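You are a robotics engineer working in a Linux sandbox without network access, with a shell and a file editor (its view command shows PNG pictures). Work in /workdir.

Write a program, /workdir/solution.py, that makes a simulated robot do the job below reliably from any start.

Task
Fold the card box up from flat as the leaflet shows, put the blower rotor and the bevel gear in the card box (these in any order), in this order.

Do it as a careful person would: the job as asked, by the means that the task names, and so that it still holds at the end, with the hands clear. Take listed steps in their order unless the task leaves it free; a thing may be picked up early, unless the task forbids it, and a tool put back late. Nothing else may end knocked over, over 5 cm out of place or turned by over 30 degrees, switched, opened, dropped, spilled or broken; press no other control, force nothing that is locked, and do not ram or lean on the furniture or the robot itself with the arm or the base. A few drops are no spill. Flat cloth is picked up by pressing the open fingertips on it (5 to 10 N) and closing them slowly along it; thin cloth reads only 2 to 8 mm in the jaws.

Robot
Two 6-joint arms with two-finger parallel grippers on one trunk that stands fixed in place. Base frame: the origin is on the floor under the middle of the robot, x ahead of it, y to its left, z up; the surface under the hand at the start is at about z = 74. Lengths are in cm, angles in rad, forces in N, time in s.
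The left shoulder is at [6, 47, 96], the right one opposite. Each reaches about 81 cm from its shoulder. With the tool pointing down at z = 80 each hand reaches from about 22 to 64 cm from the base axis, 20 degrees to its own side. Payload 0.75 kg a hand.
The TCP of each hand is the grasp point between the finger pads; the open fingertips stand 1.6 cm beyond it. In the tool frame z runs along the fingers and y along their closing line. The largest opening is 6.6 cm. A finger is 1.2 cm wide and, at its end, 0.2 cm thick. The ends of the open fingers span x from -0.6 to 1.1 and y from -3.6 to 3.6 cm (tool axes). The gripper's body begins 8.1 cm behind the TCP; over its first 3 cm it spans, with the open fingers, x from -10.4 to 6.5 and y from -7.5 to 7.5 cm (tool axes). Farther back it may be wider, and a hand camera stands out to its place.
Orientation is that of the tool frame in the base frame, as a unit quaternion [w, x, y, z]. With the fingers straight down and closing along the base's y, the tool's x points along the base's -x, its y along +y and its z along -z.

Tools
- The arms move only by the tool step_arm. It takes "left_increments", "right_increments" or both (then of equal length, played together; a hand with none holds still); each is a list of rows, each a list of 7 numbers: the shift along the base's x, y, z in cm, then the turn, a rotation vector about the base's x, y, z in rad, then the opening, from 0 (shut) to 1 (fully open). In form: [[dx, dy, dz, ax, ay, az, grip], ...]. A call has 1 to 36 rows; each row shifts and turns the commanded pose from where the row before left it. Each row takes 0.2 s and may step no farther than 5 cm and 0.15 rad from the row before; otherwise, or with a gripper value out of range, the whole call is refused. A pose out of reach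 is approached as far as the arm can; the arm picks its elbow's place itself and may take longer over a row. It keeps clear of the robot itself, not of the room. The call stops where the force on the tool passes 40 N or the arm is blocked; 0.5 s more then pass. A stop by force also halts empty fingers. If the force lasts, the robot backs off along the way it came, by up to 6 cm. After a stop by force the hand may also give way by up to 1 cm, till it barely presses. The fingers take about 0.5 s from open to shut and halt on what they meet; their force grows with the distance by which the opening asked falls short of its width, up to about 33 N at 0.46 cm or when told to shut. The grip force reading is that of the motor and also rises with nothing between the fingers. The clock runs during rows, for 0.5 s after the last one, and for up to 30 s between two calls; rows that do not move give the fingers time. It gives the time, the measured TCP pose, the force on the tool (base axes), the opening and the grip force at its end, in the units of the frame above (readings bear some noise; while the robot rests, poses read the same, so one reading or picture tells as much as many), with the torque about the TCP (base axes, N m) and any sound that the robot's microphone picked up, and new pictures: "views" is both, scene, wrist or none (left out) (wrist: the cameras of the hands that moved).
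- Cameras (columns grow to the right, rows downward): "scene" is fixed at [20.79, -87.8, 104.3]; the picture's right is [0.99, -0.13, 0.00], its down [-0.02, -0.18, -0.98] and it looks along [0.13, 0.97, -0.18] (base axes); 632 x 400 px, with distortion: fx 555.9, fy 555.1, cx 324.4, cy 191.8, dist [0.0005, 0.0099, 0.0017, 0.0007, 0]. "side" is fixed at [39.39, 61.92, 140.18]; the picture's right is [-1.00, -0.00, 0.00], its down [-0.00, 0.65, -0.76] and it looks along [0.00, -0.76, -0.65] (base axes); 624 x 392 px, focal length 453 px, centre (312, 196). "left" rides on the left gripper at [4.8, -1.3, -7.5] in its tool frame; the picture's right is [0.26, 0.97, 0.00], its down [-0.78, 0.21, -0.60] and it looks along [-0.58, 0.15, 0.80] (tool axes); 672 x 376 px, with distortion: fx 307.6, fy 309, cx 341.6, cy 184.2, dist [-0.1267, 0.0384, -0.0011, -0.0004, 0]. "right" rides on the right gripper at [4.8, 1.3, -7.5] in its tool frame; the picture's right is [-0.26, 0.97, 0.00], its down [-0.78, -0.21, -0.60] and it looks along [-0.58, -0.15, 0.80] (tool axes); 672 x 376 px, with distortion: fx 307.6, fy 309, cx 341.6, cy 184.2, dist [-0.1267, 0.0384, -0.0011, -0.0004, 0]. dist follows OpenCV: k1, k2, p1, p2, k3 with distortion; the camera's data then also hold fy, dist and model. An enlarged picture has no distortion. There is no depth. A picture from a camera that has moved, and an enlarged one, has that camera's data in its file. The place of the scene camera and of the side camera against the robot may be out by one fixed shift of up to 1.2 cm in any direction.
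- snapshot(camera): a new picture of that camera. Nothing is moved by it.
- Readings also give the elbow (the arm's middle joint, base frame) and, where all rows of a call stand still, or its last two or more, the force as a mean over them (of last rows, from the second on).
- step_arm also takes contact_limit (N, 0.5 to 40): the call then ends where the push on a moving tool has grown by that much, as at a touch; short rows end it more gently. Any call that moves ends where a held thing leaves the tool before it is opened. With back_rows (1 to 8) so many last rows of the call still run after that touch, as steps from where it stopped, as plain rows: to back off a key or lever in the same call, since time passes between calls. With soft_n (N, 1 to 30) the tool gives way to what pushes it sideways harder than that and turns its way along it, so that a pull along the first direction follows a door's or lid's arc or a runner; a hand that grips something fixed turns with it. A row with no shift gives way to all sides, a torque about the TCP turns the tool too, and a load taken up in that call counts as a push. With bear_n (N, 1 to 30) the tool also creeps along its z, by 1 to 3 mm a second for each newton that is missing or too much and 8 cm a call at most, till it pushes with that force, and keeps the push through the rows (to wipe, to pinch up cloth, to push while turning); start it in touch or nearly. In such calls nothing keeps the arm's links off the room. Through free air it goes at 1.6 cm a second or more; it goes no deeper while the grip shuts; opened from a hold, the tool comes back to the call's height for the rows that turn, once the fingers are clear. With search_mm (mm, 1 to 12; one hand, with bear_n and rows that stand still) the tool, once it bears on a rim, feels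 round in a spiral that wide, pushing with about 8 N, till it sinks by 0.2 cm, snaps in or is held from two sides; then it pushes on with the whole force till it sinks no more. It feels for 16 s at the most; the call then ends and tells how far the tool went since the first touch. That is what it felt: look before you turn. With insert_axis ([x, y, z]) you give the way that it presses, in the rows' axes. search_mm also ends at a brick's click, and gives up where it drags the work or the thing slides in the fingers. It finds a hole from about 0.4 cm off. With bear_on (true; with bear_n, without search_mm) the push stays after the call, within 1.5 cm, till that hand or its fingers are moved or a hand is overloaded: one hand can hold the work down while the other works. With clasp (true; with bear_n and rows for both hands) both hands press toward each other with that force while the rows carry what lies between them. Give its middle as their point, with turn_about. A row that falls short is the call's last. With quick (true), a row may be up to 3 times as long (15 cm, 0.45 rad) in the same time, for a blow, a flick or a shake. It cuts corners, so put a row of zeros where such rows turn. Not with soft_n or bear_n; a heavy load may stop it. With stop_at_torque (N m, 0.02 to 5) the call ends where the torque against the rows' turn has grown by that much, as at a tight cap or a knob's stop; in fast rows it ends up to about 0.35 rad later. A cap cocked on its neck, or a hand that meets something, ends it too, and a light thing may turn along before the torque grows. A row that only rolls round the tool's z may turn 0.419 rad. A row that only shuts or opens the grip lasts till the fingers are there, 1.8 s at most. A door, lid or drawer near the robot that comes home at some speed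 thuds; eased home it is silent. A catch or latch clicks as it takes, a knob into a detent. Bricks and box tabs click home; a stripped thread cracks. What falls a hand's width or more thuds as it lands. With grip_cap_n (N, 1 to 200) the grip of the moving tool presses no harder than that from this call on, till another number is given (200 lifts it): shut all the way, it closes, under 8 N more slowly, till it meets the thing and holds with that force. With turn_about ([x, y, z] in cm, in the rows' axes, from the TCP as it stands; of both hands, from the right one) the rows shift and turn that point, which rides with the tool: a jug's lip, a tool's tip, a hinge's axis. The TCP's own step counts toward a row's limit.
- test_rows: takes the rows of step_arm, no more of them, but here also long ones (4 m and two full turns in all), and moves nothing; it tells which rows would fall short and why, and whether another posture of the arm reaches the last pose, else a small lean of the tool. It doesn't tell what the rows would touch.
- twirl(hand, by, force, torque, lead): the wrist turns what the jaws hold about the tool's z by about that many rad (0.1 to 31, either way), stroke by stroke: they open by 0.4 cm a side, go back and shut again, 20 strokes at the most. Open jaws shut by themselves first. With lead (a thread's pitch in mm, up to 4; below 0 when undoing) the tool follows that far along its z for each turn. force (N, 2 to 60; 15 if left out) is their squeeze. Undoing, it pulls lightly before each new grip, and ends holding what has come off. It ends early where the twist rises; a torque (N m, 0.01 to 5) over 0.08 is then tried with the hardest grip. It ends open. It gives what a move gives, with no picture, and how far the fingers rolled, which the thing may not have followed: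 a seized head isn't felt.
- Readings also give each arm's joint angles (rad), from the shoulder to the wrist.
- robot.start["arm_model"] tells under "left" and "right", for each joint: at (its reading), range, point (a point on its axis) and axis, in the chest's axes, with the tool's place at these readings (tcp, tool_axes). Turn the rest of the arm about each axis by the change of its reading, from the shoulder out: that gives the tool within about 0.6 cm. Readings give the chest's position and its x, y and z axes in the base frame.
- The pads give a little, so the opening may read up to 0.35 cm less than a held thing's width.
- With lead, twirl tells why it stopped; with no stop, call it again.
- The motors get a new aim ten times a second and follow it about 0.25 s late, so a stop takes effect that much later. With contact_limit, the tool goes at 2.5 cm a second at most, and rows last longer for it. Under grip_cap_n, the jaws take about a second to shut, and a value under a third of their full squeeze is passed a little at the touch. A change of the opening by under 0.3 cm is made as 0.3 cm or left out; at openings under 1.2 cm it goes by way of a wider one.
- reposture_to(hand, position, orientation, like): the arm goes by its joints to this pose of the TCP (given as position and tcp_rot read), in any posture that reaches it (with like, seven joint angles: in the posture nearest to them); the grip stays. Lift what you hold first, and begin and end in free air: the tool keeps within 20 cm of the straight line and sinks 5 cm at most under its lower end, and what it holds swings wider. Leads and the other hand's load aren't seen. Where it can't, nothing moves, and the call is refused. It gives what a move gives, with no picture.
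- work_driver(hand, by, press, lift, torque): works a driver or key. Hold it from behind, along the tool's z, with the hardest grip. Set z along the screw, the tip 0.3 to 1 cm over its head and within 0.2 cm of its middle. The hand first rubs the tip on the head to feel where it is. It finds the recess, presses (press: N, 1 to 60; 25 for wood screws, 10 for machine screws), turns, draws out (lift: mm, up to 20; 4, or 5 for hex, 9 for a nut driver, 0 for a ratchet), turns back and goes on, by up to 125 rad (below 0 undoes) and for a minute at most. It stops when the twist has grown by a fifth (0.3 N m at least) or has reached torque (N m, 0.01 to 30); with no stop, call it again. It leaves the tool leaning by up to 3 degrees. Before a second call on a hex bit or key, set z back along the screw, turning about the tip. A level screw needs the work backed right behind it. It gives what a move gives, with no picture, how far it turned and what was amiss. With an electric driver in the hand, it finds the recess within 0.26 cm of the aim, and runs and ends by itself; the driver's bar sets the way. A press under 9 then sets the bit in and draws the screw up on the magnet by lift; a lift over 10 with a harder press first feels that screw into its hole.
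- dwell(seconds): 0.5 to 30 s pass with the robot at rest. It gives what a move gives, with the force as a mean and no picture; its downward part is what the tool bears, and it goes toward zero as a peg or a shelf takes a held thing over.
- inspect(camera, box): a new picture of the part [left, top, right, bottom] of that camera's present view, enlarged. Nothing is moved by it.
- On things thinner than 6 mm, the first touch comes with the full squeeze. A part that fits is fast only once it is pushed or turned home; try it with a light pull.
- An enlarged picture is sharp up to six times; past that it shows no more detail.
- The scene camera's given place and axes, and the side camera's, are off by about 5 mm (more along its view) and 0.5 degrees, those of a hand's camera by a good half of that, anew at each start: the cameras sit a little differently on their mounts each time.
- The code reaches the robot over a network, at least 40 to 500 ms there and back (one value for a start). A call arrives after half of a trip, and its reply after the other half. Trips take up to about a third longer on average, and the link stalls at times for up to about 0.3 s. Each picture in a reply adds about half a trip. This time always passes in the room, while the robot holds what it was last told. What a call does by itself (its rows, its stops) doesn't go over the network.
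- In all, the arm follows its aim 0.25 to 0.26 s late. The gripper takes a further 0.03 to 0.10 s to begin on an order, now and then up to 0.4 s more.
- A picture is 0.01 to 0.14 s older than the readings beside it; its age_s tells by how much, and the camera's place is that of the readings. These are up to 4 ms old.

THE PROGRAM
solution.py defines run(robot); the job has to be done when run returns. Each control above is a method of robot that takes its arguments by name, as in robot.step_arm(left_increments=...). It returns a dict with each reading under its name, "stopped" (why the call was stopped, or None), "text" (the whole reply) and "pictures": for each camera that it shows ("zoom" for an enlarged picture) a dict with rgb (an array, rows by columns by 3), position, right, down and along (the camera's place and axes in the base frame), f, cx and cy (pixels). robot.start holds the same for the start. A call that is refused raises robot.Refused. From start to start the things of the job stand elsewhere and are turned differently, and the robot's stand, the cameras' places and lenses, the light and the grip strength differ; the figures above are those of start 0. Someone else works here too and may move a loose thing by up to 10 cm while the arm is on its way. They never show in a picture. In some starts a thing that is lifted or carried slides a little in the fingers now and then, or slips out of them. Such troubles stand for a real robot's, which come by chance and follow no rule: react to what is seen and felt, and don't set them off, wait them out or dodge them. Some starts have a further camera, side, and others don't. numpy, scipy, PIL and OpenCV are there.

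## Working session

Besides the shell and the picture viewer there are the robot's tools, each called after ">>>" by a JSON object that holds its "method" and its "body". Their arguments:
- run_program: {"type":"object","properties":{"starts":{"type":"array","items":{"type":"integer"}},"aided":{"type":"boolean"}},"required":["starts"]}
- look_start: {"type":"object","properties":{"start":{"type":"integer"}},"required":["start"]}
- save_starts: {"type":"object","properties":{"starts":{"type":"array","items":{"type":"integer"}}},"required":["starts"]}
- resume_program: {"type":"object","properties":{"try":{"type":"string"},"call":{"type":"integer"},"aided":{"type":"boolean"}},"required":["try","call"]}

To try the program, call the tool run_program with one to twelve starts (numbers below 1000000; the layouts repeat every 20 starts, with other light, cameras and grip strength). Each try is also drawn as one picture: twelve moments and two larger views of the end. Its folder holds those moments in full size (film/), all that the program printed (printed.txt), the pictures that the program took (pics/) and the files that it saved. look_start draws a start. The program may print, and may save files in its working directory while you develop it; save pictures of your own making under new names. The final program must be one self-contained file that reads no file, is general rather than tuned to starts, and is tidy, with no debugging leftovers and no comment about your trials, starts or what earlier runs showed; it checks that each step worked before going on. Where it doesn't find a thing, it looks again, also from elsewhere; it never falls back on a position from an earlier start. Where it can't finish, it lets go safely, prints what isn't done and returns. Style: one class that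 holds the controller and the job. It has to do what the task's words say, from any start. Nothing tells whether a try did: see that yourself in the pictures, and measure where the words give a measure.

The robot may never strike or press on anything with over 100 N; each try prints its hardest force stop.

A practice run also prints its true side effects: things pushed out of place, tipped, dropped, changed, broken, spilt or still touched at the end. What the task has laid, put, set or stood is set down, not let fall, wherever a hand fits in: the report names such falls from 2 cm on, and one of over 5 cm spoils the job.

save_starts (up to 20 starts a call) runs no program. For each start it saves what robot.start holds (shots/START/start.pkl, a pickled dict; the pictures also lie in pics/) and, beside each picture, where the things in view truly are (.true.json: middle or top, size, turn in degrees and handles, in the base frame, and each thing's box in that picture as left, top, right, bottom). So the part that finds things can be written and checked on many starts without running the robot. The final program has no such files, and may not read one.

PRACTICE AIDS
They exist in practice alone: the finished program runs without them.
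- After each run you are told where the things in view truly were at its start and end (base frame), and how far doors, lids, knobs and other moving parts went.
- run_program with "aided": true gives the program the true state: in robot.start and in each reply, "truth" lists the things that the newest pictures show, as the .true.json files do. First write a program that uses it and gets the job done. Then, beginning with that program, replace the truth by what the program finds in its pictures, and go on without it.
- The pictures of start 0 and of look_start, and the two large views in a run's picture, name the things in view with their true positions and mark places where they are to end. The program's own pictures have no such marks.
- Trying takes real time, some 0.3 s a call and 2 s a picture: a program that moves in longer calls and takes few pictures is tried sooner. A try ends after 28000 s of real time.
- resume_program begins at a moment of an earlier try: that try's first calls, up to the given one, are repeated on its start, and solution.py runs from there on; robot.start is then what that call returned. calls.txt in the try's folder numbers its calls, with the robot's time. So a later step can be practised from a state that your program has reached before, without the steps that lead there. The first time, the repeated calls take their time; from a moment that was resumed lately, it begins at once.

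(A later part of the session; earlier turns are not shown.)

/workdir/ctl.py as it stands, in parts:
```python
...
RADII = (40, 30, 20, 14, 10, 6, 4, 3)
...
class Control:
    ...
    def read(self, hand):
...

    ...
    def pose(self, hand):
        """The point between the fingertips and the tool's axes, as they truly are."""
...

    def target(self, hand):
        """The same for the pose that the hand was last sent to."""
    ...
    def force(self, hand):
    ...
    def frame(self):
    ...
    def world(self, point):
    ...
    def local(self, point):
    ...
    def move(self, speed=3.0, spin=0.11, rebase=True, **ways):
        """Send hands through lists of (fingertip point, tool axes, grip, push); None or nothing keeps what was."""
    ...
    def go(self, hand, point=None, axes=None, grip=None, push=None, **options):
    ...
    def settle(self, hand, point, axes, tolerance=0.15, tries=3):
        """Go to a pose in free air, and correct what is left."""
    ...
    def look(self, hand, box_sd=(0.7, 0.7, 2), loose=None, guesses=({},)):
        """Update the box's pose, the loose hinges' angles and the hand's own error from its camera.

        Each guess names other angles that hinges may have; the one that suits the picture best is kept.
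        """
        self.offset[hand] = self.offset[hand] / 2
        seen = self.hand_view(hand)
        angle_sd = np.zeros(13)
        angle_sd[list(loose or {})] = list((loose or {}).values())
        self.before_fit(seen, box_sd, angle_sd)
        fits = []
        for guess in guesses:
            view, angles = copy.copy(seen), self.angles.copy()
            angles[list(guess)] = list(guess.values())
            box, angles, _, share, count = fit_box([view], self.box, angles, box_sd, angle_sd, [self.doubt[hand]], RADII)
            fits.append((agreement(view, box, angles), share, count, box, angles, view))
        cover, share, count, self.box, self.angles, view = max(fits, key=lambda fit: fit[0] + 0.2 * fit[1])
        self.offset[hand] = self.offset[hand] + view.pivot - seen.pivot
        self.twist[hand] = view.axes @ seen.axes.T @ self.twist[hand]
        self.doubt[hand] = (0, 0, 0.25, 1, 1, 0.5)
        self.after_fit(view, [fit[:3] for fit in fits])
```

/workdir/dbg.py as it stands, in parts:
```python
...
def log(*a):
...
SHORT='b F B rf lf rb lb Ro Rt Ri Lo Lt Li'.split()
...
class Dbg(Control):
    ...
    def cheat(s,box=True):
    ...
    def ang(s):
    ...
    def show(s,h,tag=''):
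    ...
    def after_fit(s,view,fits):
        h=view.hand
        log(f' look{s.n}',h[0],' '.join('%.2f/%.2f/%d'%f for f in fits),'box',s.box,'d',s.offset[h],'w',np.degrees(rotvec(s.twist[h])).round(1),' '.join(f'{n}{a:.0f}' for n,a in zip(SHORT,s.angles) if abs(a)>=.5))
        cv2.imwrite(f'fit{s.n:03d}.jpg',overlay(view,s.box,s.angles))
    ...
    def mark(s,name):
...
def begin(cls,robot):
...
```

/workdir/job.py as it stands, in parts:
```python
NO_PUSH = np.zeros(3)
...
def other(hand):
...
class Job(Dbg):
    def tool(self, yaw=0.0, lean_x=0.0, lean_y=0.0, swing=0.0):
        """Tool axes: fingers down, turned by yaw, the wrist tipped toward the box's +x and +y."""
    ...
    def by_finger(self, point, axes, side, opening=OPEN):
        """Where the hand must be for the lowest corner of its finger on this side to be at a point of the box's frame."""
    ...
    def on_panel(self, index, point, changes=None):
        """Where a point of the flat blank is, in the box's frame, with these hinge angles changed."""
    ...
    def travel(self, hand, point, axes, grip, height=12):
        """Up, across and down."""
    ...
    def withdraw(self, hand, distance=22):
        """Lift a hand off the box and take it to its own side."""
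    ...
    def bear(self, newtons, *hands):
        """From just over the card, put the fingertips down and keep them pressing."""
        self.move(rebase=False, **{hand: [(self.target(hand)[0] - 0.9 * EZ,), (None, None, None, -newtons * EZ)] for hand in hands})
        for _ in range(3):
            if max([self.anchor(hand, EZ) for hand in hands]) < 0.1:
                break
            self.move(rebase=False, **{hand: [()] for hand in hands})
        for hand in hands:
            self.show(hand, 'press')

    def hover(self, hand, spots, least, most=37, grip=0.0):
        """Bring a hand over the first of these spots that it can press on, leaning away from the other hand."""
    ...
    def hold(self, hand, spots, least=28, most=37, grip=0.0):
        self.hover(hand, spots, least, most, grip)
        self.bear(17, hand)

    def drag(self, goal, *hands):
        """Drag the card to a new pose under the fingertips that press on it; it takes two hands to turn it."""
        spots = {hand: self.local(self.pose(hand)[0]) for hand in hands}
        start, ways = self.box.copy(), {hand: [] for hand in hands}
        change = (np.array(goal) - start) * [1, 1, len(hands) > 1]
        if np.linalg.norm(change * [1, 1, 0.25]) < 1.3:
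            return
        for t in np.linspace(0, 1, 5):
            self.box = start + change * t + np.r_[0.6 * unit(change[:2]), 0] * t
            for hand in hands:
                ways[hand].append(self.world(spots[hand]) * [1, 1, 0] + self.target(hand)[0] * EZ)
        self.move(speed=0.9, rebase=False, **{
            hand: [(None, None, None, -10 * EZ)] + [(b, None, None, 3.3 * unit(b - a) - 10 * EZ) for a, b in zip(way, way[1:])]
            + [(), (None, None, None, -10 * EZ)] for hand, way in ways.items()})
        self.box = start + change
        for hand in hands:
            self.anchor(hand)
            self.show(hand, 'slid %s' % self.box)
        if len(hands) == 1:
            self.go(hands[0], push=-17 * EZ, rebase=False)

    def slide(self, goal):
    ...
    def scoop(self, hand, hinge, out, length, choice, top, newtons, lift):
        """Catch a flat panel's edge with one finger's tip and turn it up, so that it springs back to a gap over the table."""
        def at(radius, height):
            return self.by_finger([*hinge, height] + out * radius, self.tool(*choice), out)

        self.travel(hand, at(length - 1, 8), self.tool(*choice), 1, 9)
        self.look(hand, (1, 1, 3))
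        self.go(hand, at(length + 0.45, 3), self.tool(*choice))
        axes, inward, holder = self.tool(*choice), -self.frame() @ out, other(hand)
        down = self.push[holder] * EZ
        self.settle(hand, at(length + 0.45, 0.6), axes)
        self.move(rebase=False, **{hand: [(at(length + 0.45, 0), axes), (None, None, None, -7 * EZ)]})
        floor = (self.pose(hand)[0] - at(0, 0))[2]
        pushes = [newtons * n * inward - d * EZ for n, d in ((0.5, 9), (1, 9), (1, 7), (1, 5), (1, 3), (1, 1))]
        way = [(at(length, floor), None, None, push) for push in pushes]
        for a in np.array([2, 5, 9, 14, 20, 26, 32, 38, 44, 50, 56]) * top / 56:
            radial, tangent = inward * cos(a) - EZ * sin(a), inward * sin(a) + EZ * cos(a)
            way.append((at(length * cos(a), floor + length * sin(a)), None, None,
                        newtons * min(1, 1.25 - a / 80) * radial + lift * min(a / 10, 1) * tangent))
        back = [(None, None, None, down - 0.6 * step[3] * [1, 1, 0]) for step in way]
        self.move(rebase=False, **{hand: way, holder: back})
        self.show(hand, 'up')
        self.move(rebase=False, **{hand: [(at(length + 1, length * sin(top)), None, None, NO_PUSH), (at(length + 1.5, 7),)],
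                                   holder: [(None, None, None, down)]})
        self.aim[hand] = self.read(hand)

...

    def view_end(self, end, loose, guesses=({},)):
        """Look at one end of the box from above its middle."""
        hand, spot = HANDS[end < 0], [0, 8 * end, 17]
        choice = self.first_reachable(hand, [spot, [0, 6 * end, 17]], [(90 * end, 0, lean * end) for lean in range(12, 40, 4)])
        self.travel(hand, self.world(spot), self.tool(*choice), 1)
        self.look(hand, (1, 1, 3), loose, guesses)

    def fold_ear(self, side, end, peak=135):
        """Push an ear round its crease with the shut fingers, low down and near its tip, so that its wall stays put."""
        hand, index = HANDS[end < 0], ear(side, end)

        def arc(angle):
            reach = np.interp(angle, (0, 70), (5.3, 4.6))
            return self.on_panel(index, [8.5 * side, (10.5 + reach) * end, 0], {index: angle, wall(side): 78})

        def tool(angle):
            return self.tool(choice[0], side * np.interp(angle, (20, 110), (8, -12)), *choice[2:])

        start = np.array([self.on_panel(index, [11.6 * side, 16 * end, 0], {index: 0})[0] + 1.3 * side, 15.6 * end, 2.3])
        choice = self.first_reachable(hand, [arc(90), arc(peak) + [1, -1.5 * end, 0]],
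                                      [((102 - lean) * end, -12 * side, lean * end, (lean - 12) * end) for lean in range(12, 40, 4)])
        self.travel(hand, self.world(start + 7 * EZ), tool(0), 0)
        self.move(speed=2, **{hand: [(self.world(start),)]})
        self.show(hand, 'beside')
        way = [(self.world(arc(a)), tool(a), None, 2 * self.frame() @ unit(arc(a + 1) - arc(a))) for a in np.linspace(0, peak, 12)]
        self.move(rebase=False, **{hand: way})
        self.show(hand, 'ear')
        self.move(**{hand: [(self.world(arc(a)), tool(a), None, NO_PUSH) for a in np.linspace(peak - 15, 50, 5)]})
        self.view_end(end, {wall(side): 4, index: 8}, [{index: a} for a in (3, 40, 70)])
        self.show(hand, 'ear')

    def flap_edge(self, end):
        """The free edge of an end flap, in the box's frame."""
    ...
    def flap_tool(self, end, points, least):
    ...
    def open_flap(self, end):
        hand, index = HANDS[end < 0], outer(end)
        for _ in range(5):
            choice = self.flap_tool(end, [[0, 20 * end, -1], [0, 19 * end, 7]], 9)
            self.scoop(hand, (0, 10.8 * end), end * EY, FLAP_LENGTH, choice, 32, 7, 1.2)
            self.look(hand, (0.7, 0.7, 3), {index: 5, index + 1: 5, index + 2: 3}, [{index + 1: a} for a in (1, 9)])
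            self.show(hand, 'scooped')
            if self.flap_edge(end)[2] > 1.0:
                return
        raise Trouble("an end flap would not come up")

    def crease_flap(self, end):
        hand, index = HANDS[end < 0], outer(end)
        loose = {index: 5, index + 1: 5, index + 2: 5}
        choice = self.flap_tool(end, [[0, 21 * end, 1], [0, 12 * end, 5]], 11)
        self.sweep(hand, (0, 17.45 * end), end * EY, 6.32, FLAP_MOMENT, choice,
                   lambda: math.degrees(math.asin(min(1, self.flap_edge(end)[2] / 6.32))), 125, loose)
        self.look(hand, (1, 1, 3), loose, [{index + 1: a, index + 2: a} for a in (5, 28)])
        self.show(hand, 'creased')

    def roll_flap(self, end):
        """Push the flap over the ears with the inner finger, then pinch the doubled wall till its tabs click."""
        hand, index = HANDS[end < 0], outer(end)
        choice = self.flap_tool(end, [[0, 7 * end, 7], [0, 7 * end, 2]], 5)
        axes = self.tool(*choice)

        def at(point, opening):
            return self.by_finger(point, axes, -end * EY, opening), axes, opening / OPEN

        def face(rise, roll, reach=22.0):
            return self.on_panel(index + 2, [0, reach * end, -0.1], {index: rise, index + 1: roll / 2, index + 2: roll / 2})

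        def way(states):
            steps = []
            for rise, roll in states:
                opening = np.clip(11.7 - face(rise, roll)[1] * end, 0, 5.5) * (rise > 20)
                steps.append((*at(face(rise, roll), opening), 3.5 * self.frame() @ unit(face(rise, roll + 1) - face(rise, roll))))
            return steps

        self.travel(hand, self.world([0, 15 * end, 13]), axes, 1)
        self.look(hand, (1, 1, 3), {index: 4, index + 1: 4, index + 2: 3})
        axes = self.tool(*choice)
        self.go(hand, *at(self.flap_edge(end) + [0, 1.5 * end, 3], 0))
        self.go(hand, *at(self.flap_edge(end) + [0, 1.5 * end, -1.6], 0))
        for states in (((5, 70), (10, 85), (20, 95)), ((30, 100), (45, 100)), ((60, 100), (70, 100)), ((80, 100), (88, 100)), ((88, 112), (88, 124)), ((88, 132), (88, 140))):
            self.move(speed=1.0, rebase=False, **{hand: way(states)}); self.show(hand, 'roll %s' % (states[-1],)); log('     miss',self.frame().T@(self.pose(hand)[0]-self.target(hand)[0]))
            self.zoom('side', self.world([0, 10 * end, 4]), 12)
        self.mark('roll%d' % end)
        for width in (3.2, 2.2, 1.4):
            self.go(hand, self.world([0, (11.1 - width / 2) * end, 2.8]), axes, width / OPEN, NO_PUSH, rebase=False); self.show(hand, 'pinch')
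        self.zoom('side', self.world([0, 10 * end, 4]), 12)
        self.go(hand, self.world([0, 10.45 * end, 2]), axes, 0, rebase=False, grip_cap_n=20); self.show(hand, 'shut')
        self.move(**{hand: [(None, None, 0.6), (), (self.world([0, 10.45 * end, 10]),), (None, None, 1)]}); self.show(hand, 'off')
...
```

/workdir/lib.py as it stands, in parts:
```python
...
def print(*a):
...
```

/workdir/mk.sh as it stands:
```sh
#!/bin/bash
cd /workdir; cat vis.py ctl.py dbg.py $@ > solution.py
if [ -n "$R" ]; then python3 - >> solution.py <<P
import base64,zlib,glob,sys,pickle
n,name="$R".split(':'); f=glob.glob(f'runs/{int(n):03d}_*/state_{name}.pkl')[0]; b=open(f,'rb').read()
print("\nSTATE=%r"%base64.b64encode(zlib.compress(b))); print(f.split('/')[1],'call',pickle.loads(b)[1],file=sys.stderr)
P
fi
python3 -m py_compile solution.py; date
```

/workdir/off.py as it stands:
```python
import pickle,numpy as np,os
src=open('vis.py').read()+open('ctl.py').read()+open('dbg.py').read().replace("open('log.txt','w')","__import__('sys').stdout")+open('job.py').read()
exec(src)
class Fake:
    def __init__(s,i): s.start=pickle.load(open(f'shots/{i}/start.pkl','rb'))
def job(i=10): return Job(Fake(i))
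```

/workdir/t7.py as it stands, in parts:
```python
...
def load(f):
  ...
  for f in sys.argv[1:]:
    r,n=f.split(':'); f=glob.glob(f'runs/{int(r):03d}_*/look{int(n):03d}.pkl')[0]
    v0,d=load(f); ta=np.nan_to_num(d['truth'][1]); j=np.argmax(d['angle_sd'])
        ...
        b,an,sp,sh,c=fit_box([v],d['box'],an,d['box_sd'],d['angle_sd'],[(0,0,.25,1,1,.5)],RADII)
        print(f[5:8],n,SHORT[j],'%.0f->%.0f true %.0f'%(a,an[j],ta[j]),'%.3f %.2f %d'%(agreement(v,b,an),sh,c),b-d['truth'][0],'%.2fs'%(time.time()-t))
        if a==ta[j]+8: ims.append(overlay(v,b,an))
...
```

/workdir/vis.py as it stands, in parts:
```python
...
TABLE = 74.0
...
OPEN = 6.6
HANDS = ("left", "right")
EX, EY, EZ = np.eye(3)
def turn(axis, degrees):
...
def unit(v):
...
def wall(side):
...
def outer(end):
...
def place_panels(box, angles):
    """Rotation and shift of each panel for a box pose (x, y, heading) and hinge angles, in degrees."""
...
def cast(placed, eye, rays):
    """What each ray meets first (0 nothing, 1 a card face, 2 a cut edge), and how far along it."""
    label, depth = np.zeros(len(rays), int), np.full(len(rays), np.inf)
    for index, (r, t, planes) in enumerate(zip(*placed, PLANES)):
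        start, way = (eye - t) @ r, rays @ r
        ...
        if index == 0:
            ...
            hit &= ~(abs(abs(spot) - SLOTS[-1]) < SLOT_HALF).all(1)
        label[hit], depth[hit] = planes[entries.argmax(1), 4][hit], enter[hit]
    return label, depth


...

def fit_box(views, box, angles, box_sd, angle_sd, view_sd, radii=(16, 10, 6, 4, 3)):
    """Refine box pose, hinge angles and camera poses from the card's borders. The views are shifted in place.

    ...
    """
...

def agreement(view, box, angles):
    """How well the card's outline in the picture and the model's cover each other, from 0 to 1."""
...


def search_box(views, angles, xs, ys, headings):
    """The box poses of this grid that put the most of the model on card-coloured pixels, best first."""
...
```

```bash
cd /workdir; N=130 ./last.sh 3 0.6 | sed 's/lean/L/; s/ op / /'
```

```text
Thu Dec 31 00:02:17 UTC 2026
runs/053_start10
axes left (90, 0, 16, 0.0)
 look1 l 0.99/0.73/71 box [39.16 17.54 -1.98] d [ 0.    0.   -0.13] w [-2.1 -0.3  3.4] F68 B67 rf-1 lf73 rb-1 lb69
press t166 l [-0.42  3.12  0.15] L 0.6 15.6 F [ 0. -1. 19.] 6.6/0 | F68 B67 rf-1 lf73 rb-1 lb69 box[39.3 17.4 -1. ] t0
axes right (-90, 0, -24)
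 look2 r 0.99/0.99/98 box [39.24 18.04 -1.51] d [ 0.    0.   -0.29] w [-0.9  2.4 -1.9] F66 B65 rf-1 lf73 rb-1 lb69
axes right (-78, 12, -24, -12)
beside t173 r [ -9.87 -15.71   1.94] L -12.6 -21.7 F [-0.  0.  2.] 0.0/25 | F68 B67 rf-1 lf73 rb-1 lb69 box[39.3 17.4 -1. ] t0
ear t176 r [-4.65 -6.71  3.31] L 6.9 -26.7 F [-5. -9.  2.] 0.0/25 | F64 B67 rf146 lf73 rb-1 lb69 box[39.3 17.4 -1. ] t0
axes right (-90, 0, -28)
 look3 r 0.95/0.83/84 0.97/0.85/84 0.99/0.83/96 box [39.24 17.9  -1.59] d [ 0.    0.   -0.34] w [-1.   2.5 -1.9] F63 B65 rf71 lf73 rb-1 lb69
ear t181 r [ 0.05 -7.84 17.59] L -0.5 -28.3 F [-7. -9. -1.] 6.6/0 | F64 B67 rf74 lf73 rb-1 lb69 box[39.3 17.4 -1. ] t0
slid [32.   17.   -1.59] t185 l [-1.44  3.09  0.24] L 1.5 15.5 F [-0. -0.  5.] 6.6/0 | F64 B67 rf74 lf73 rb-1 lb69 box[32.1 16.5  3. ] t0
axes right (-90, 0, -12)
 look4 r 0.99/0.80/85 box [31.57 17.58  3.34] d [ 0.   0.  -0.2] w [-1.3  2.3 -2.1] F63 B65 rf71 lf73 rb-1 lb69
axes right (-90, -12, -12, 0)
beside t193 r [  9.99 -15.46   2.18] L 7.9 -12.0 F [ 1. -1.  2.] 0.0/23 | F64 B67 rf74 lf73 lb69 box[31.9 16.9  3. ] t0
ear t196 r [ 3.76 -6.79  3.07] L -12.3 -13.3 F [-6. -9.  1.] 0.0/23 | F64 B67 rf74 lf73 rb140 lb69 box[31.9 16.9  3. ] t0
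axes right (-90, 0, -16)
 look5 r 0.98/0.79/85 0.98/0.80/86 0.98/0.68/90 box [31.56 17.63  3.18] d [ 0.    0.   -0.17] w [-1.2  2.2 -2.1] F63 B64 rf71 lf73 rb39 lb69
ear t201 r [-0.19 -7.98 17.22] L 0.3 -16.3 F [ -5. -10.  -2.] 6.6/0 | F64 B67 rf74 lf73 rb71 lb69 box[31.9 16.9  3. ] t0
MARK e2 call 121
axes right (0, 0, -9)
 look6 r 0.96/0.69/29 box [31.55 17.19  3.45] d [ 0.    0.   -0.02] w [-0.9  2.1 -2.1] F63 B64 rf71 lf73 rb39 lb69
up t214 r [ -0.99 -16.7    7.38] L -0.7 -11.2 F [ 0. -0. -3.] 6.6/0 | F64 B67 rf74 lf72 rb71 lb68 box[31.9 18.4  2. ] t0
 look7 r 0.98/0.86/24 0.98/0.89/33 box [31.63 18.55  2.79] d [0.   0.   0.06] w [-1.1  2.2 -2. ] F63 B64 rf71 lf73 rb39 lb69 Ro-2 Rt5 Ri-1
scooped t216 r [  0.04 -23.24   7.36] L 0.1 -8.6 F [ 4.  6. -3.] 6.6/0 | F64 B67 rf74 lf72 rb71 lb68 box[31.9 18.4  2. ] t0
axes right (0, 0, -9)
 look8 r 0.98/0.71/29 box [31.68 18.63  2.45] d [0.   0.   0.08] w [-1.1  2.2 -2. ] F63 B64 rf71 lf73 rb39 lb69 Ro-2 Rt5 Ri-1
up t226 r [ -1.04 -16.8    7.5 ] L -0.3 -11.2 F [ 0.  0. -2.] 6.6/0 | F64 B67 rf74 lf72 rb71 lb68 Ro1 Rt-1 Ri-1 box[31.9 19.5  2. ] t0
 look9 r 0.98/0.80/24 0.98/0.76/22 box [31.6  19.66  2.2 ] d [0.  0.  0.1] w [-1.1  2.2 -2. ] F63 B64 rf71 lf73 rb39 lb69 Rt1 Ri-1
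scooped t228 r [  0.19 -23.09   7.3 ] L 0.1 -8.9 F [ 4.  6. -2.] 6.6/0 | F64 B67 rf74 lf72 rb71 lb68 Ro1 Rt-1 Ri-1 box[31.9 19.5  2. ] t0
axes right (0, 0, -9)
 look10 r 0.97/0.71/29 box [31.57 19.74  2.29] d [0.   0.   0.09] w [-1.   2.2 -2. ] F63 B64 rf71 lf73 rb39 lb69 Rt1 Ri-1
up t238 r [ -1.17 -16.78   7.36] L -0.2 -11.1 F [ 0. -0. -3.] 6.6/0 | F64 B67 rf74 lf72 rb70 lb68 Ro1 box[32.  20.5  1. ] t0
 look11 r 0.98/0.86/25 0.98/0.87/33 box [31.6  20.64  1.47] d [0.   0.   0.09] w [-1.1  2.3 -2. ] F63 B64 rf71 lf73 rb39 lb69 Ro-1 Rt7 Ri-2
scooped t240 r [  0.24 -22.81   7.29] L 0.5 -8.7 F [ 4.  7. -2.] 6.6/0 | F64 B67 rf74 lf72 rb70 lb68 Ro1 box[31.9 20.5  1. ] t0
axes right (0, 0, -9)
 look12 r 0.97/0.69/29 box [31.62 20.72  1.34] d [0.   0.   0.07] w [-1.1  2.3 -2. ] F63 B64 rf71 lf73 rb39 lb69 Ro-1 Rt7 Ri-2
up t252 r [ -0.97 -16.8    7.91] L -0.2 -12.0 F [-1. -1. -2.] 6.6/0 | F64 B67 rf74 lf72 rb70 lb68 Ro3 Rt-1 box[32.  21.8  0. ] t0
 look13 r 0.98/0.79/31 0.98/0.79/30 box [31.54 22.07  0.73] d [0.   0.   0.04] w [-1.3  2.3 -2. ] F63 B64 rf71 lf73 rb39 lb69 Ro2 Rt2 Ri-2
scooped t254 r [  0.25 -23.22   7.56] L 0.2 -9.3 F [ 4.  7. -2.] 6.6/0 | F64 B67 rf74 lf72 rb70 lb68 Ro3 Rt-1 box[32.  21.9  0. ] t0
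axes right (0, 0, -9)
 look14 r 0.97/0.71/30 box [31.45 22.1   0.77] d [0.   0.   0.06] w [-1.2  2.3 -2. ] F63 B64 rf71 lf73 rb39 lb69 Ro2 Rt2 Ri-2
up t264 r [ -0.78 -17.18   7.45] L -0.2 -11.0 F [-3. -6. -0.] 6.6/0 | F64 B67 rf74 lf72 rb70 lb68 Ro7 Rt0 Ri1 box[32.1 23.1 -2. ] t0
 look15 r 0.98/0.88/29 0.98/0.86/24 box [31.58 23.36 -0.75] d [0.   0.   0.13] w [-1.1  2.3 -1.9] F63 B64 rf71 lf73 rb39 lb69 Ro3 Rt2 Ri-1
scooped t266 r [  0.31 -23.45   7.1 ] L 0.4 -8.9 F [ 3.  8. -3.] 6.6/0 | F64 B67 rf74 lf72 rb70 lb68 Ro4 Rt-1 box[32.1 23.1 -2. ] t0
Traceback (most recent call last):
  File "solution.py", line 604, in run
    try: run_(Counted(robot))
         ~~~~^^^^^^^^^^^^^^^^
  File "solution.py", line 911, in run_
    x.open_flap(-1); x.crease_flap(-1); x.mark('f1')
    ~~~~~~~~~~~^^^^
  File "solution.py", line 862, in open_flap
    raise Trouble("an end flap would not come up")
<run_path>.Trouble: an end flap would not come up
```

```bash
cd /workdir; N=1 ./last.sh 2 0.8 3 5 6 7
```

```text
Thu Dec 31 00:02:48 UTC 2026
runs/053_start10
```

View /workdir/v/a.png

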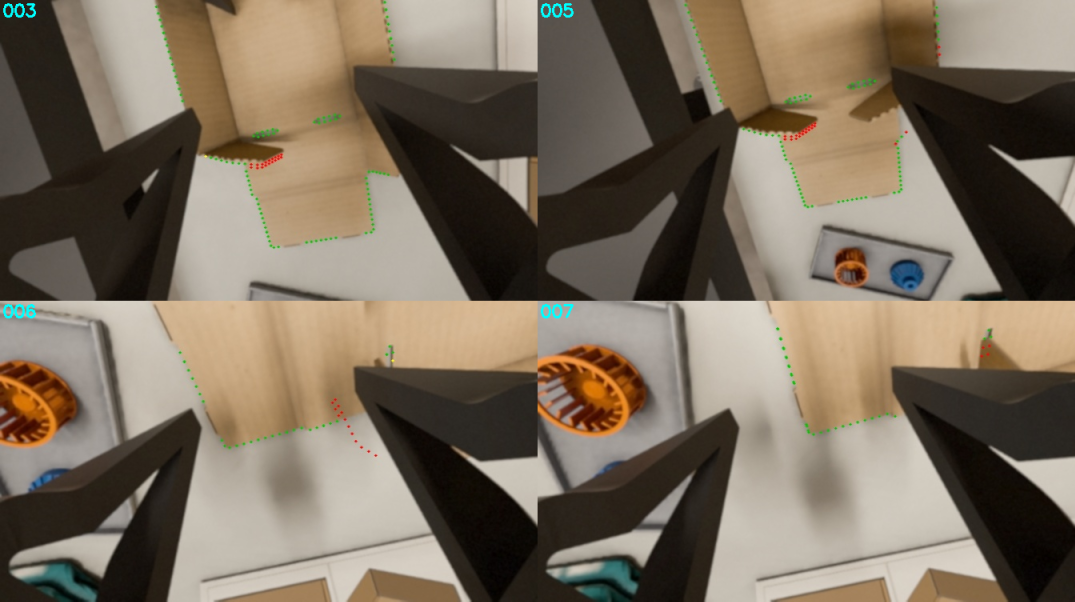

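```bash
cd /workdir; python3 - <<'E'
s=open('vis.py').read()
s=s.replace('''    """What each ray meets first (0 nothing, 1 a card face, 2 a cut edge), and how far along it."""
    label, depth = np.zeros(len(rays), int), np.full(len(rays), np.inf)''','''    """What each ray meets first (0 nothing, 1 a card face, 2 a cut edge), how far along it, and on which panel."""
    label, depth, panel = np.zeros(len(rays), int), np.full(len(rays), np.inf), np.full(len(rays), -1)''')
s=s.replace('''        label[hit], depth[hit] = planes[entries.argmax(1), 4][hit], enter[hit]
    return label, depth''','''        label[hit], depth[hit], panel[hit] = planes[entries.argmax(1), 4][hit], enter[hit], index
    return label, depth, panel''')
a=s.index("def agreement("); b=s.index("def search_box(")
s=s[:a]+'''def mismatch(view, box, angles):
    """How far the model is from explaining the picture: the share of the outline that is off, and that of uneven shading."""
    height, width = view.valid.shape
    v, u = np.mgrid[2:height:4, 2:width:4].reshape(2, -1)
    rays = view.rays(np.c_[u, v].astype(float))
    ground = view.eye + rays * ((TABLE - view.eye[2]) / np.minimum(rays[:, 2:], -1e-3))
    near = (abs((ground[:, :2] - box[:2]) @ turn(EZ, box[2])[:2, :2]) < [16, 28]).all(1)
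    label, _, panel = cast(place_panels(box, angles), view.eye, rays)
    card, bare = (mask[v, u] & (view.valid[v, u] > 0) for mask in (view.card, view.bare))
    wrong = (card & near & (label == 0)).sum() + (bare & (label == 1)).sum()
    uneven = 0.0
    for index in range(13):
        on = card & (panel == index)
        if on.sum() > 5:
            shade = np.log(view.light[v[on], u[on]])
            uneven += np.minimum(((shade - np.median(shade)) / 0.4) ** 2, 1).sum()
    total = (card & (near | (label > 0))).sum() + 20
    return (wrong + 20) / total, uneven / total


'''+s[b:]
open('vis.py','w').write(s)
E
cat > t8.py <<'E'
from t7 import *
for f in sys.argv[1:]:
    r,n,j=f.split(':'); f=glob.glob(f'runs/{int(r):03d}_*/look{int(n):03d}.pkl')[0]; j=SHORT.index(j)
    v0,d=load(f); ta=np.nan_to_num(d['truth'][1]); out=[]
    for a in (0,20,40,55,65,75,85,100):
        v=copy.copy(v0); an=np.where(d['angle_sd']>0,d['angles'],ta); an[j]=a; sd=d['angle_sd'].copy(); sd[j]=1
        b,an,sp,sh,c=fit_box([v],d['box'],an,d['box_sd'],sd,[(0,0,.25,1,1,.5)],RADII); m=mismatch(v,b,an)
        out.append('%d:%.0f+%.0f=%.0f'%(a,1000*m[0],1000*m[1],1000*sum(m)))
    print(r,n,SHORT[j],'true %.0f'%ta[j],' '.join(out))
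E
python3 t8.py 52:2:lf 52:4:lb 51:22:rf 51:24:rb 53:3:rf 53:5:rb 53:3:rb 53:2:rf 52:5:lb 52:5:lf 51:17:lf 51:19:lb
```

```text
52 2 lf true 73 0:122+192=314 20:95+197=292 40:56+197=253 55:34+195=229 65:21+171=192 75:16+167=183 85:23+191=214 100:29+198=228
52 4 lb true 69 0:74+166=240 20:39+172=211 40:20+168=188 55:29+150=180 65:31+142=173 75:34+143=177 85:45+148=193 100:45+154=200
51 22 rf true 91 0:209+162=371 20:177+147=325 40:122+146=268 55:80+152=232 65:59+153=212 75:37+148=185 85:24+153=177 100:28+155=183
51 24 rb true 79 0:82+184=265 20:73+169=242 40:27+165=192 55:17+175=193 65:12+177=190 75:16+181=197 85:22+177=198 100:22+187=210
53 3 rf true 74 0:57+172=229 20:48+172=221 40:35+171=206 55:23+172=195 65:17+173=190 75:13+173=186 85:14+170=185 100:15+173=188
53 5 rb true 71 0:17+212=229 20:21+212=233 40:16+212=228 55:14+212=226 65:13+212=225 75:14+208=222 85:14+210=224 100:14+209=223
53 3 rb true -1 0:56+172=228 20:58+169=227 40:62+169=231 55:67+172=238 65:69+171=240 75:71+169=239 85:72+166=238 100:74+167=241
53 2 rf true -1 0:14+149=163 20:20+154=174 40:29+163=192 55:40+165=205 65:45+165=210 75:51+160=211 85:55+155=210 100:62+149=211
52 5 lb true 69 0:9+218=227 20:13+217=230 40:15+211=226 55:11+204=215 65:9+197=206 75:9+195=204 85:9+199=208 100:9+209=219
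52 5 lf true 73 0:26+201=227 20:29+201=230 40:25+202=227 55:17+202=219 65:11+198=209 75:8+194=202 85:11+196=207 100:19+196=215
51 17 lf true 6 0:243+251=494 20:29+142=171 40:221+214=435 55:200+230=430 65:193+254=448 75:199+269=469 85:210+276=486 100:204+281=485
51 19 lb true 1 0:11+104=116 20:31+94=124 40:50+96=146 55:58+97=155 65:62+97=159 75:65+97=162 85:69+95=164 100:72+98=169
```

```bash
cd /workdir; python3 - <<'E'
s=open('ctl.py').read()
s=s.replace("fits.append((agreement(view, box, angles), share, count, box, angles, view))","fits.append((*mismatch(view, box, angles), count, box, angles, view))")
s=s.replace("cover, share, count, self.box, self.angles, view = max(fits, key=lambda fit: fit[0] + 0.2 * fit[1])","wrong, _, count, self.box, self.angles, view = min(fits, key=lambda fit: fit[0] + fit[1])")
open('ctl.py','w').write(s)
s=open('dbg.py').read().replace("'%.2f/%.2f/%d'%f","'%.0f+%.0f/%d'%(1000*f[0],1000*f[1],f[2])"); open('dbg.py','w').write(s)
s=open('job.py').read()
s=s.replace('''        self.hover(hand, spots, least, most, grip)
        self.bear(17, hand)
''','''        self.hover(hand, spots, least, most, grip)
        self.clamp(hand)

    def clamp(self, hand):
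        """From just over the card, press it down firmly. The reading holds the joints' friction as well."""
        self.bear(17, hand)
        for _ in range(3):
            lack = 25 - self.force(hand)[2]
            if abs(lack) < 2.5:
                break
            self.go(hand, push=self.push[hand] - np.clip(lack, -6, 6) * EZ, rebase=False)
        self.show(hand, 'clamp %s' % self.push[hand])

    def ease(self, *hands, height=1.0):
        self.move(**{hand: [(None, None, None, NO_PUSH), (self.target(hand)[0] + height * EZ,)] for hand in hands})

    def shift(self, hand, goal):
        """Move the card with the hand that holds it down."""
        self.drag(goal, hand)
        self.ease(hand)
        self.clamp(hand)
''')
s=s.replace('''        if len(hands) == 1:
            self.go(hands[0], push=-17 * EZ, rebase=False)
''','')
s=s.replace('''    def view_end(self, end, loose, guesses=({},)):
        """Look at one end of the box from above its middle."""
        hand, spot = HANDS[end < 0], [0, 8 * end, 17]''','''    def view_end(self, end, side, loose, guesses=({},)):
        """Look at one end of the box from above."""
        hand, spot = HANDS[end < 0], [3 * side, 8 * end, 17]''')
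s=s.replace("self.view_end(end, {wall(side): 4","self.view_end(end, side, {wall(side): 4")
s=s.replace("FLAP_LENGTH, choice, 32, 7, 1.2)","FLAP_LENGTH, choice, 32, 9, 1.2)")
s=s.replace("        for hand in hands:\n            self.show(hand, 'press')\n","")
open('job.py','w').write(s)
E
cat > e26.py <<'E'
def run_(robot):
    x=begin(Job,robot); CY=17; x.cheat(); x.ease('left'); x.clamp('left')
    x.open_flap(-1); x.crease_flap(-1); x.mark('f1')
    x.withdraw('right',32); x.shift('left',[32,10,0]); x.mark('f2')
    x.roll_flap(-1); x.mark('r1')
E
R=53:e2 ./mk.sh job.py e26.py
```

```text
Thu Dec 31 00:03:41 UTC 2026053_start10 call 121
```

>>> {"method": "resume_program", "body": {"try": "053_start10", "call": 121, "aided": true}}

```text
start 10: the program ran to its end; ended at 278 s after 51 calls; force stops 0; side effects: om box is still touched; picture: runs/054_start10/film.png
truly, at the start (base frame, cm): card box middle [35.0, 14.2, 74.1], turned -90.0 degrees; blower rotor middle [31.6, -16.5, 75.7], turned -112.0 degrees; card box inside top [35.4, 14.2, 74.3], turned -90.0 degrees; bevel gear middle [39.0, -19.6, 75.6], turned -112.0 degrees; card box left back ear middle [44.8, 27.6, 74.1], turned to 0.0 degrees (shut 90.0, open 0.0); card box left outer wall middle [35.1, 28.2, 74.1], turned to 0.0 degrees (shut 90.0, open 0.0); card box left wall top middle [35.1, 31.7, 74.1], turned to 0.0 degrees (shut 90.0, open 0.0); card box back wall middle [44.9, 14.2, 74.1], turned to 0.0 degrees (shut 90.0, open 0.0); card box left inner wall middle [35.1, 35.1, 74.1], turned to 0.0 degrees (shut 90.0, open 0.0); card box right inner wall middle [35.0, -6.7, 74.1], turned to 0.0 degrees (shut 90.0, open 0.0); order tray middle [35.3, -18.0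, 74.6], turned -112.0 degrees; card box right wall top middle [35.0, -3.3, 74.1], turned to 0.0 degrees (shut 90.0, open 0.0); card box right outer wall middle [35.0, 0.2, 74.1], turned to 0.0 degrees (shut 90.0, open 0.0); card box left front ear middle [25.4, 27.7, 74.1], turned to 0.0 degrees (shut 90.0, open 0.0); card box right front ear middle [25.3, 0.7, 74.1], turned to 0.0 degrees (shut 90.0, open 0.0); card box right back ear middle [44.7, 0.7, 74.1], turned to 0.0 degrees (shut 90.0, open 0.0)
truly, at the end (base frame, cm): card box middle [32.9, 9.4, 74.1], turned -87.0 degrees; blower rotor middle [31.6, -16.5, 75.7], turned -112.0 degrees; card box inside top [33.3, 9.5, 74.3], turned -87.0 degrees; bevel gear middle [39.0, -19.6, 75.6], turned -112.0 degrees; card box front wall middle [24.9, 9.0, 77.0], turned to 63.8 degrees (shut 90.0, open 0.0); card box right back ear middle [38.9, -1.7, 78.0], turned to 70.4 degrees (shut 90.0, open 0.0); card box left front ear middle [26.8, 20.5, 78.1], turned to 72.3 degrees (shut 90.0, open 0.0); card box right front ear middle [28.2, -2.2, 78.1], turned to 73.8 degrees (shut 90.0, open 0.0); card box back wall middle [40.8, 9.9, 77.1], turned to 66.6 degrees (shut 90.0, open 0.0); card box left back ear middle [37.5, 21.3, 78.0], turned to 68.3 degrees (shut 90.0, open 0.0); card box left outer wall middle [32.1, 23.4, 74.2], turned to 0.0 degrees (shut 90.0, open 0.0); card box right inner wall middle [34.1, -9.9, 77.2], turned to 16.9 degrees (shut 90.0, open 0.0); card box right outer wall middle [33.8, -4.5, 74.1], turned to -0.0 degrees (shut 90.0, open 0.0); card box right wall top middle [34.0, -7.9, 74.4], turned to 40.5 degrees (shut 90.0, open 0.0); card box left wall top middle [31.9, 26.9, 74.2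], turned to 0.0 degrees (shut 90.0, open 0.0); card box left inner wall middle [31.7, 30.3, 74.2], turned to -0.0 degrees (shut 90.0, open 0.0)
truly, parts that move: card box left back ear turns from 90 (shut) to 0 (open) degrees: 0 at the start, 0 to 69 on the way, 68.3 at the end; card box left outer wall turns from 90 (shut) to 0 (open) degrees: 0 at the start, 0 to 0.1 on the way, 0 at the end; card box left wall top turns from 90 (shut) to 0 (open) degrees: 0 at the start, 0 to 0 on the way, 0 at the end; card box back wall turns from 90 (shut) to 0 (open) degrees: 0 at the start, 0 to 66.9 on the way, 66.6 at the end; card box left inner wall turns from 90 (shut) to 0 (open) degrees: 0 at the start, 0 to 0 on the way, -0 at the end; card box right inner wall turns from 90 (shut) to 0 (open) degrees: 0 at the start, 0 to 38.2 on the way, 16.9 at the end; card box right wall top turns from 90 (shut) to 0 (open) degrees: 0 at the start, 0 to 81.8 on the way, 40.5 at the end; card box right outer wall turns from 90 (shut) to 0 (open) degrees: 0 at the start, 0 to 13 on the way, -0 at the end
```

```bash
cd /workdir; N=130 ./last.sh 3 0.6 | sed 's/lean/L/; s/ op / /; s/lf7. //; s/lb6. //'
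```

```text
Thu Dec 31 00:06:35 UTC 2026
runs/054_start10
clamp [  0.   0. -17.] t204 l [-1.44  3.84  0.18] L 2.2 15.2 F [-4.  4. 24.] 6.5/0 | F64 B67 rf74 rb71 box[31.9 16.9  3. ] t0
axes right (0, 0, -9)
 look1 r 17+146/32 box [31.61 17.12  3.39] d [ 0.    0.   -0.01] w [-1.   2.1 -2.1] F64 B67 rf74 rb71 lb69
up t217 r [ -1.3  -16.37   7.39] L -0.4 -11.8 F [ 1. -1. -2.] 6.6/0 | F64 B67 rf74 rb71 Rt2 Ri5 box[32.3 17.4  3. ] t0
 look2 r 20+158/33 18+161/27 box [31.82 17.64  3.69] d [0.   0.   0.03] w [-0.9  2.1 -2.1] F64 B67 rf74 rb71 Ro2 Rt4 Ri1
scooped t218 r [ -0.41 -22.55   7.25] L 0.0 -9.0 F [ 4.  6. -4.] 6.6/0 | F64 B67 rf74 rb71 Rt2 Ri5 box[32.3 17.4  3. ] t0
axes right (0, 0, -11)
 look3 r 20+145/30 box [31.98 17.63  3.53] d [0.   0.   0.05] w [-0.9  2.  -2. ] F64 B67 rf74 rb71 Ro1 Rt4 Ri2
43.47 t228 r [  0.91 -19.56   3.15] L 0.1 -9.4 F [ -4. -15.   0.] 6.6/1 | F64 B67 rf74 rb71 Rt10 Ri16 box[32.4 17.7  4. ] t0
     miss [ 0.91 -1.35 -0.62] [ 0.47  0.33 -0.02]
84.24 t229 r [  0.45 -14.28   6.37] L -1.2 -12.6 F [ -3. -10.   2.] 6.6/0 | F64 B67 rf74 rb71 Ro13 Rt31 Ri38 box[32.5 17.8  4. ] t0
     miss [0.45 0.58 0.66] [ 0.5   0.36 -0.02]
125.00 t231 r [  0.38 -11.18   5.26] L -0.6 -12.0 F [ -4. -10.   1.] 6.6/0 | F64 B67 rf74 rb71 Ro6 Rt82 Ri38 box[32.5 17.8  4. ] t0
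     miss [0.38 0.3  0.33] [ 0.5   0.35 -0.02]
69.25 t234 r [ -0.15 -15.92   5.05] L 0.2 -10.8 F [ 5.  8. -2.] 6.6/0 | F64 B67 rf74 rb71 Ro2 Rt44 Ri19 box[32.5 17.8  4. ] t0
     miss [-0.15 -0.06 -0.29] [ 0.5   0.35 -0.02]
 look4 r 225+205/13 11+237/30 box [32.01 18.    5.51] d [ 0.    0.   -0.01] w [-0.9  1.9 -2.1] F64 B67 rf74 rb71 Ro3 Rt28 Ri28
creased t235 r [ -0.54 -18.46   8.67] L -0.6 -11.0 F [ 1.  1. -3.] 6.6/0 | F64 B67 rf74 rb71 Ro1 Rt40 Ri18 box[32.5 17.8  4. ] t0
MARK f1 call 143
slid [32.   10.    5.51] t244 l [-0.6   2.36  0.16] L 2.5 15.3 F [-1.  2.  6.] 6.6/0 | F64 B67 rf74 rb70 Rt40 Ri18 box[32.9  9.5  3. ] t0
clamp [  0.    0.  -19.5] t249 l [-0.37  2.19  0.13] L 2.5 15.1 F [-1.  2. 23.] 6.5/0 | F64 B67 rf74 rb70 Rt40 Ri18 box[32.9  9.4  3. ] t0
MARK f2 call 149
axes right (0, 0, -5)
 look5 r 20+210/50 box [32.69  9.43  4.07] d [ 0.    0.   -0.01] w [-1.6  1.6 -2. ] F64 B67 rf74 rb71 Ro2 Rt29 Ri28
roll (20, 95) t259 r [ -0.19 -14.38   7.06] L -1.0 -6.4 F [-4. -7.  1.] 0.0/23 | F64 B67 rf74 rb70 Ro9 Rt77 Ri30 box[32.9  9.4  3. ] t0
     miss [-0.19  1.06  0.2 ]
roll (45, 100) t261 r [ -0.29 -11.17   8.03] L -0.4 -5.9 F [-4. -5.  1.] 0.0/23 | F64 B67 rf74 rb70 Rt40 Ri17 box[32.9  9.4  3. ] t0
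     miss [-0.29  0.73  0.11]
roll (70, 100) t263 r [-0.25 -9.91  7.33] L -0.2 -4.9 F [-4. -6.  1.] 3.2/0 | F64 B67 rf74 rb70 Rt40 Ri17 box[32.9  9.4  3. ] t0
     miss [-0.25  0.19 -0.19]
roll (88, 100) t265 r [ 0.09 -9.09  6.13] L 0.0 -4.4 F [-4. -7.  0.] 5.4/0 | F64 B67 rf74 rb70 Rt40 Ri17 box[32.9  9.4  3. ] t0
     miss [ 0.09 -0.1  -0.22]
roll (88, 124) t267 r [ 0.07 -9.84  4.18] L 0.3 -3.6 F [-1. -0.  2.] 5.0/0 | F64 B67 rf74 rb70 Rt40 Ri17 box[32.9  9.4  3. ] t0
     miss [ 0.07 -0.64 -0.39]
roll (88, 140) t268 r [  0.3  -10.4    3.18] L 0.5 -3.3 F [0. 1. 2.] 4.3/0 | F64 B67 rf74 rb70 Rt40 Ri17 box[32.9  9.4  3. ] t0
     miss [ 0.3  -0.87 -0.39]
MARK roll-1 call 165
pinch t270 r [  0.22 -10.01   2.62] L 0.0 -3.7 F [-3. -6.  1.] 3.2/0 | F64 B67 rf74 rb70 Rt40 Ri17 box[32.9  9.4  3. ] t0
pinch t272 r [  0.04 -10.02   2.5 ] L 0.1 -4.2 F [ 6.  7. -3.] 2.2/0 | F64 B67 rf74 rb70 Rt40 Ri17 box[32.9  9.4  3. ] t0
pinch t273 r [ -0.01 -10.27   2.62] L -0.2 -4.7 F [ 4.  7. -2.] 1.4/0 | F64 B67 rf74 rb70 Rt40 Ri17 box[32.9  9.4  3. ] t0
shut t275 r [  0.01 -10.34   2.26] L -0.1 -4.9 F [-2. -0.  1.] 0.0/0 | F64 B67 rf74 rb70 Rt40 Ri17 box[32.9  9.4  3. ] t0
off t277 r [  0.14 -10.3    9.91] L -0.5 -4.8 F [-0.  1. -4.] 6.6/0 | F64 B67 rf74 rb70 Rt40 Ri17 box[32.9  9.4  3. ] t0
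MARK r1 call 172
```

```bash
cd /workdir; python3 - <<'E'
s=open('job.py').read()
s=s.replace('''        self.move(rebase=False, **{hand: way, holder: back})
        self.show(hand, 'up')''','''        self.fine(hand, way, back)
        self.show(hand, 'up')''')
a=s.index("    def crease_flap("); b=s.index("    def roll_flap(")
s=s[:a]+'''    def on_flap(self, end, rise, roll, distance=22.2):
        """A point on the underside of a flap's last panel, with the flap raised and its top rolled by these angles."""
        index = outer(end)
        return self.on_panel(index + 2, [0, distance * end, 0], {index: rise, index + 1: 0.6 * roll, index + 2: 0.4 * roll})

    def crease_flap(self, end):
        """With one finger under the flap's edge, bend its top over and then bring the whole flap up."""
        hand, index = HANDS[end < 0], outer(end)
        loose = {index: 5, index + 1: 5, index + 2: 5}
        choice = self.flap_tool(end, [[0, 21 * end, 1], [0, 6 * end, 9]], 14)
        down = self.push[other(hand)] * EZ

        def at(point, opening=OPEN):
            return self.by_finger(point, self.tool(*choice), end * EY, opening), self.tool(*choice), opening / OPEN

        def carrying(rise, roll, share=1.0):
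            edge, point = self.on_flap(end, rise, roll, 23.77), self.on_flap(end, rise, roll)
            if rise + roll < 75:
                below = min(1.5, edge[2] - 0.2)
                point = edge - [0, (0.25 * below + 0.25) * end, below]
            way = unit(self.on_flap(end, rise + 1, roll + 1) - self.on_flap(end, rise, roll))
            return *at(point, np.interp(rise + roll, (90, 140), (OPEN, 4))), 3 * share * self.frame() @ way

        self.travel(hand, *at(self.flap_edge(end) + 7 * EZ), 7)
        self.look(hand, loose=loose)
        start = self.flap_edge(end) * [1, 1, 0] + [0, 0.6 * end, 0.25]
        self.go(hand, *at(start + 3 * EZ))
        self.settle(hand, *at(start)[:2])
        states = np.array([(2, 8), (4, 16), (5, 26), (7, 38), (9, 50), (11, 62), (13, 74), (17, 84), (24, 90), (32, 93), (40, 95), (48, 95), (56, 95), (64, 95), (72, 95)])
        way = [carrying(*state, min(k / 3, 1)) for k, state in enumerate(states)]
        self.fine(hand, way, [(None, None, None, down - 0.8 * step[3] * [1, 1, 0]) for step in way], 2)
        self.move(rebase=False, **{hand: [carrying(rise, roll, 0) for rise, roll in ((60, 80), (48, 65), (36, 52), (28, 42))], other(hand): [(None, None, None, down)]})
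        self.show(hand, 'eased')
        self.move(**{hand: [(self.target(hand)[0] + self.frame() @ [0, end, 0], None, 1), (self.world([0, 15 * end, 14]),)]})
        self.look(hand, (1, 1, 3), loose, [{index: a, index + 1: 0.6 * b, index + 2: 0.4 * b} for a, b in ((0, 10), (3, 50), (33, 47))])
        self.show(hand, 'creased')

    def fine(self, hand, way, back, n=1):
        for k in range(0, len(way), n):
            self.move(rebase=False, **{hand: way[k:k+n], other(hand): back[k:k+n]}); d = self.frame().T @ (self.pose(hand)[0] - self.target(hand)[0])
            log('   miss', d, (self.frame().T @ self.force(hand)).round(), self.local(self.pose(hand)[0]), self.ang())

'''+s[b:]
s=s.replace("return self.on_panel(index + 2, [0, reach * end, -0.1], {index: rise, index + 1: roll / 2, index + 2: roll / 2})","return self.on_flap(end, rise, roll, reach)")
s=s.replace("(((5, 70), (10, 85), (20, 95)), ((30, 100), (45, 100)), ((60, 100), (70, 100)), ((80, 100), (88, 100)),","(((40, 55), (50, 62), (60, 70)), ((70, 80), (78, 88)), ((84, 96), (88, 102)),")
s=s.replace("opening = np.clip(11.7 - face(rise, roll)[1] * end, 0, 5.5) * (rise > 20)","opening = min(11.7 - face(max(rise, 88), max(roll, 100))[1] * end, 5.5)")
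s=s.replace("[0, 1.5 * end, 3], 0))","[0, 1.5 * end, 3], 5.5))").replace("[0, 1.5 * end, -1.6], 0))","[0, 1.5 * end, -1.6], 5.5))")
open('job.py','w').write(s)
E
R=53:e2 ./mk.sh job.py e26.py
```

```text
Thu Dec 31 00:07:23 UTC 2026053_start10 call 121
```

>>> {"method": "resume_program", "body": {"try": "053_start10", "call": 121, "aided": true}}

```text
start 10: the program ran to its end; ended at 293 s after 71 calls; force stops 0; side effects: om box is still touched; picture: runs/055_start10/film.png
truly, at the start (base frame, cm): card box middle [35.0, 14.2, 74.1], turned -90.0 degrees; blower rotor middle [31.6, -16.5, 75.7], turned -112.0 degrees; card box inside top [35.4, 14.2, 74.3], turned -90.0 degrees; bevel gear middle [39.0, -19.6, 75.6], turned -112.0 degrees; card box left back ear middle [44.8, 27.6, 74.1], turned to 0.0 degrees (shut 90.0, open 0.0); card box left outer wall middle [35.1, 28.2, 74.1], turned to 0.0 degrees (shut 90.0, open 0.0); card box left wall top middle [35.1, 31.7, 74.1], turned to 0.0 degrees (shut 90.0, open 0.0); card box back wall middle [44.9, 14.2, 74.1], turned to 0.0 degrees (shut 90.0, open 0.0); card box left inner wall middle [35.1, 35.1, 74.1], turned to 0.0 degrees (shut 90.0, open 0.0); card box right inner wall middle [35.0, -6.7, 74.1], turned to 0.0 degrees (shut 90.0, open 0.0); order tray middle [35.3, -18.0, 74.6], turned -112.0 degrees; card box right wall top middle [35.0, -3.3, 74.1], turned to 0.0 degrees (shut 90.0, open 0.0); card box right outer wall middle [35.0, 0.2, 74.1], turned to 0.0 degrees (shut 90.0, open 0.0); card box left front ear middle [25.4, 27.7, 74.1], turned to 0.0 degrees (shut 90.0, open 0.0); card box right front ear middle [25.3, 0.7, 74.1], turned to 0.0 degrees (shut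 90.0, open 0.0); card box right back ear middle [44.7, 0.7, 74.1], turned to 0.0 degrees (shut 90.0, open 0.0)
truly, at the end (base frame, cm): card box middle [32.4, 9.4, 74.1], turned -87.0 degrees; blower rotor middle [31.6, -16.5, 75.7], turned -112.0 degrees; card box inside top [32.8, 9.5, 74.3], turned -87.0 degrees; bevel gear middle [39.0, -19.6, 75.6], turned -112.0 degrees; card box right inner wall middle [33.1, -4.2, 82.8], turned to 50.2 degrees (shut 90.0, open 0.0); card box right wall top middle [33.1, -5.2, 79.6], turned to 5.2 degrees (shut 90.0, open 0.0); card box front wall middle [24.5, 9.1, 77.1], turned to 66.7 degrees (shut 90.0, open 0.0); card box left front ear middle [26.7, 20.6, 78.1], turned to 72.4 degrees (shut 90.0, open 0.0); card box right back ear middle [38.0, -1.6, 78.0], turned to 73.7 degrees (shut 90.0, open 0.0); card box right outer wall middle [33.0, -3.2, 76.8], turned to 55.1 degrees (shut 90.0, open 0.0); card box back wall middle [40.2, 9.8, 77.1], turned to 69.0 degrees (shut 90.0, open 0.0); card box right front ear middle [27.8, -2.1, 78.1], turned to 74.4 degrees (shut 90.0, open 0.0); card box left back ear middle [37.0, 21.2, 78.0], turned to 68.4 degrees (shut 90.0, open 0.0); card box left outer wall middle [31.8, 23.4, 74.2], turned to 0.0 degrees (shut 90.0, open 0.0); card box left wall top middle [31.6, 26.9, 74.2], turned to 0.0 degrees (shut 90.0, open 0.0); card box left inner wall middle [31.5, 30.3, 74.2], turned to -0.0 degrees (shut 90.0, open 0.0)
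truly, parts that move: card box left back ear turns from 90 (shut) to 0 (open) degrees: 0 at the start, 0 to 68.7 on the way, 68.4 at the end; card box left outer wall turns from 90 (shut) to 0 (open) degrees: 0 at the start, 0 to 0.1 on the way, 0 at the end; card box left wall top turns from 90 (shut) to 0 (open) degrees: 0 at the start, 0 to 0 on the way, 0 at the end; card box back wall turns from 90 (shut) to 0 (open) degrees: 0 at the start, 0 to 69.4 on the way, 69 at the end; card box left inner wall turns from 90 (shut) to 0 (open) degrees: 0 at the start, 0 to 0 on the way, -0 at the end; card box right inner wall turns from 90 (shut) to 0 (open) degrees: 0 at the start, -0.4 to 89 on the way, 50.2 at the end; card box right wall top turns from 90 (shut) to 0 (open) degrees: 0 at the start, -1.5 to 16.8 on the way, 5.2 at the end; card box right outer wall turns from 90 (shut) to 0 (open) degrees: 0 at the start, 0 to 98.1 on the way, 55.1 at the end
```

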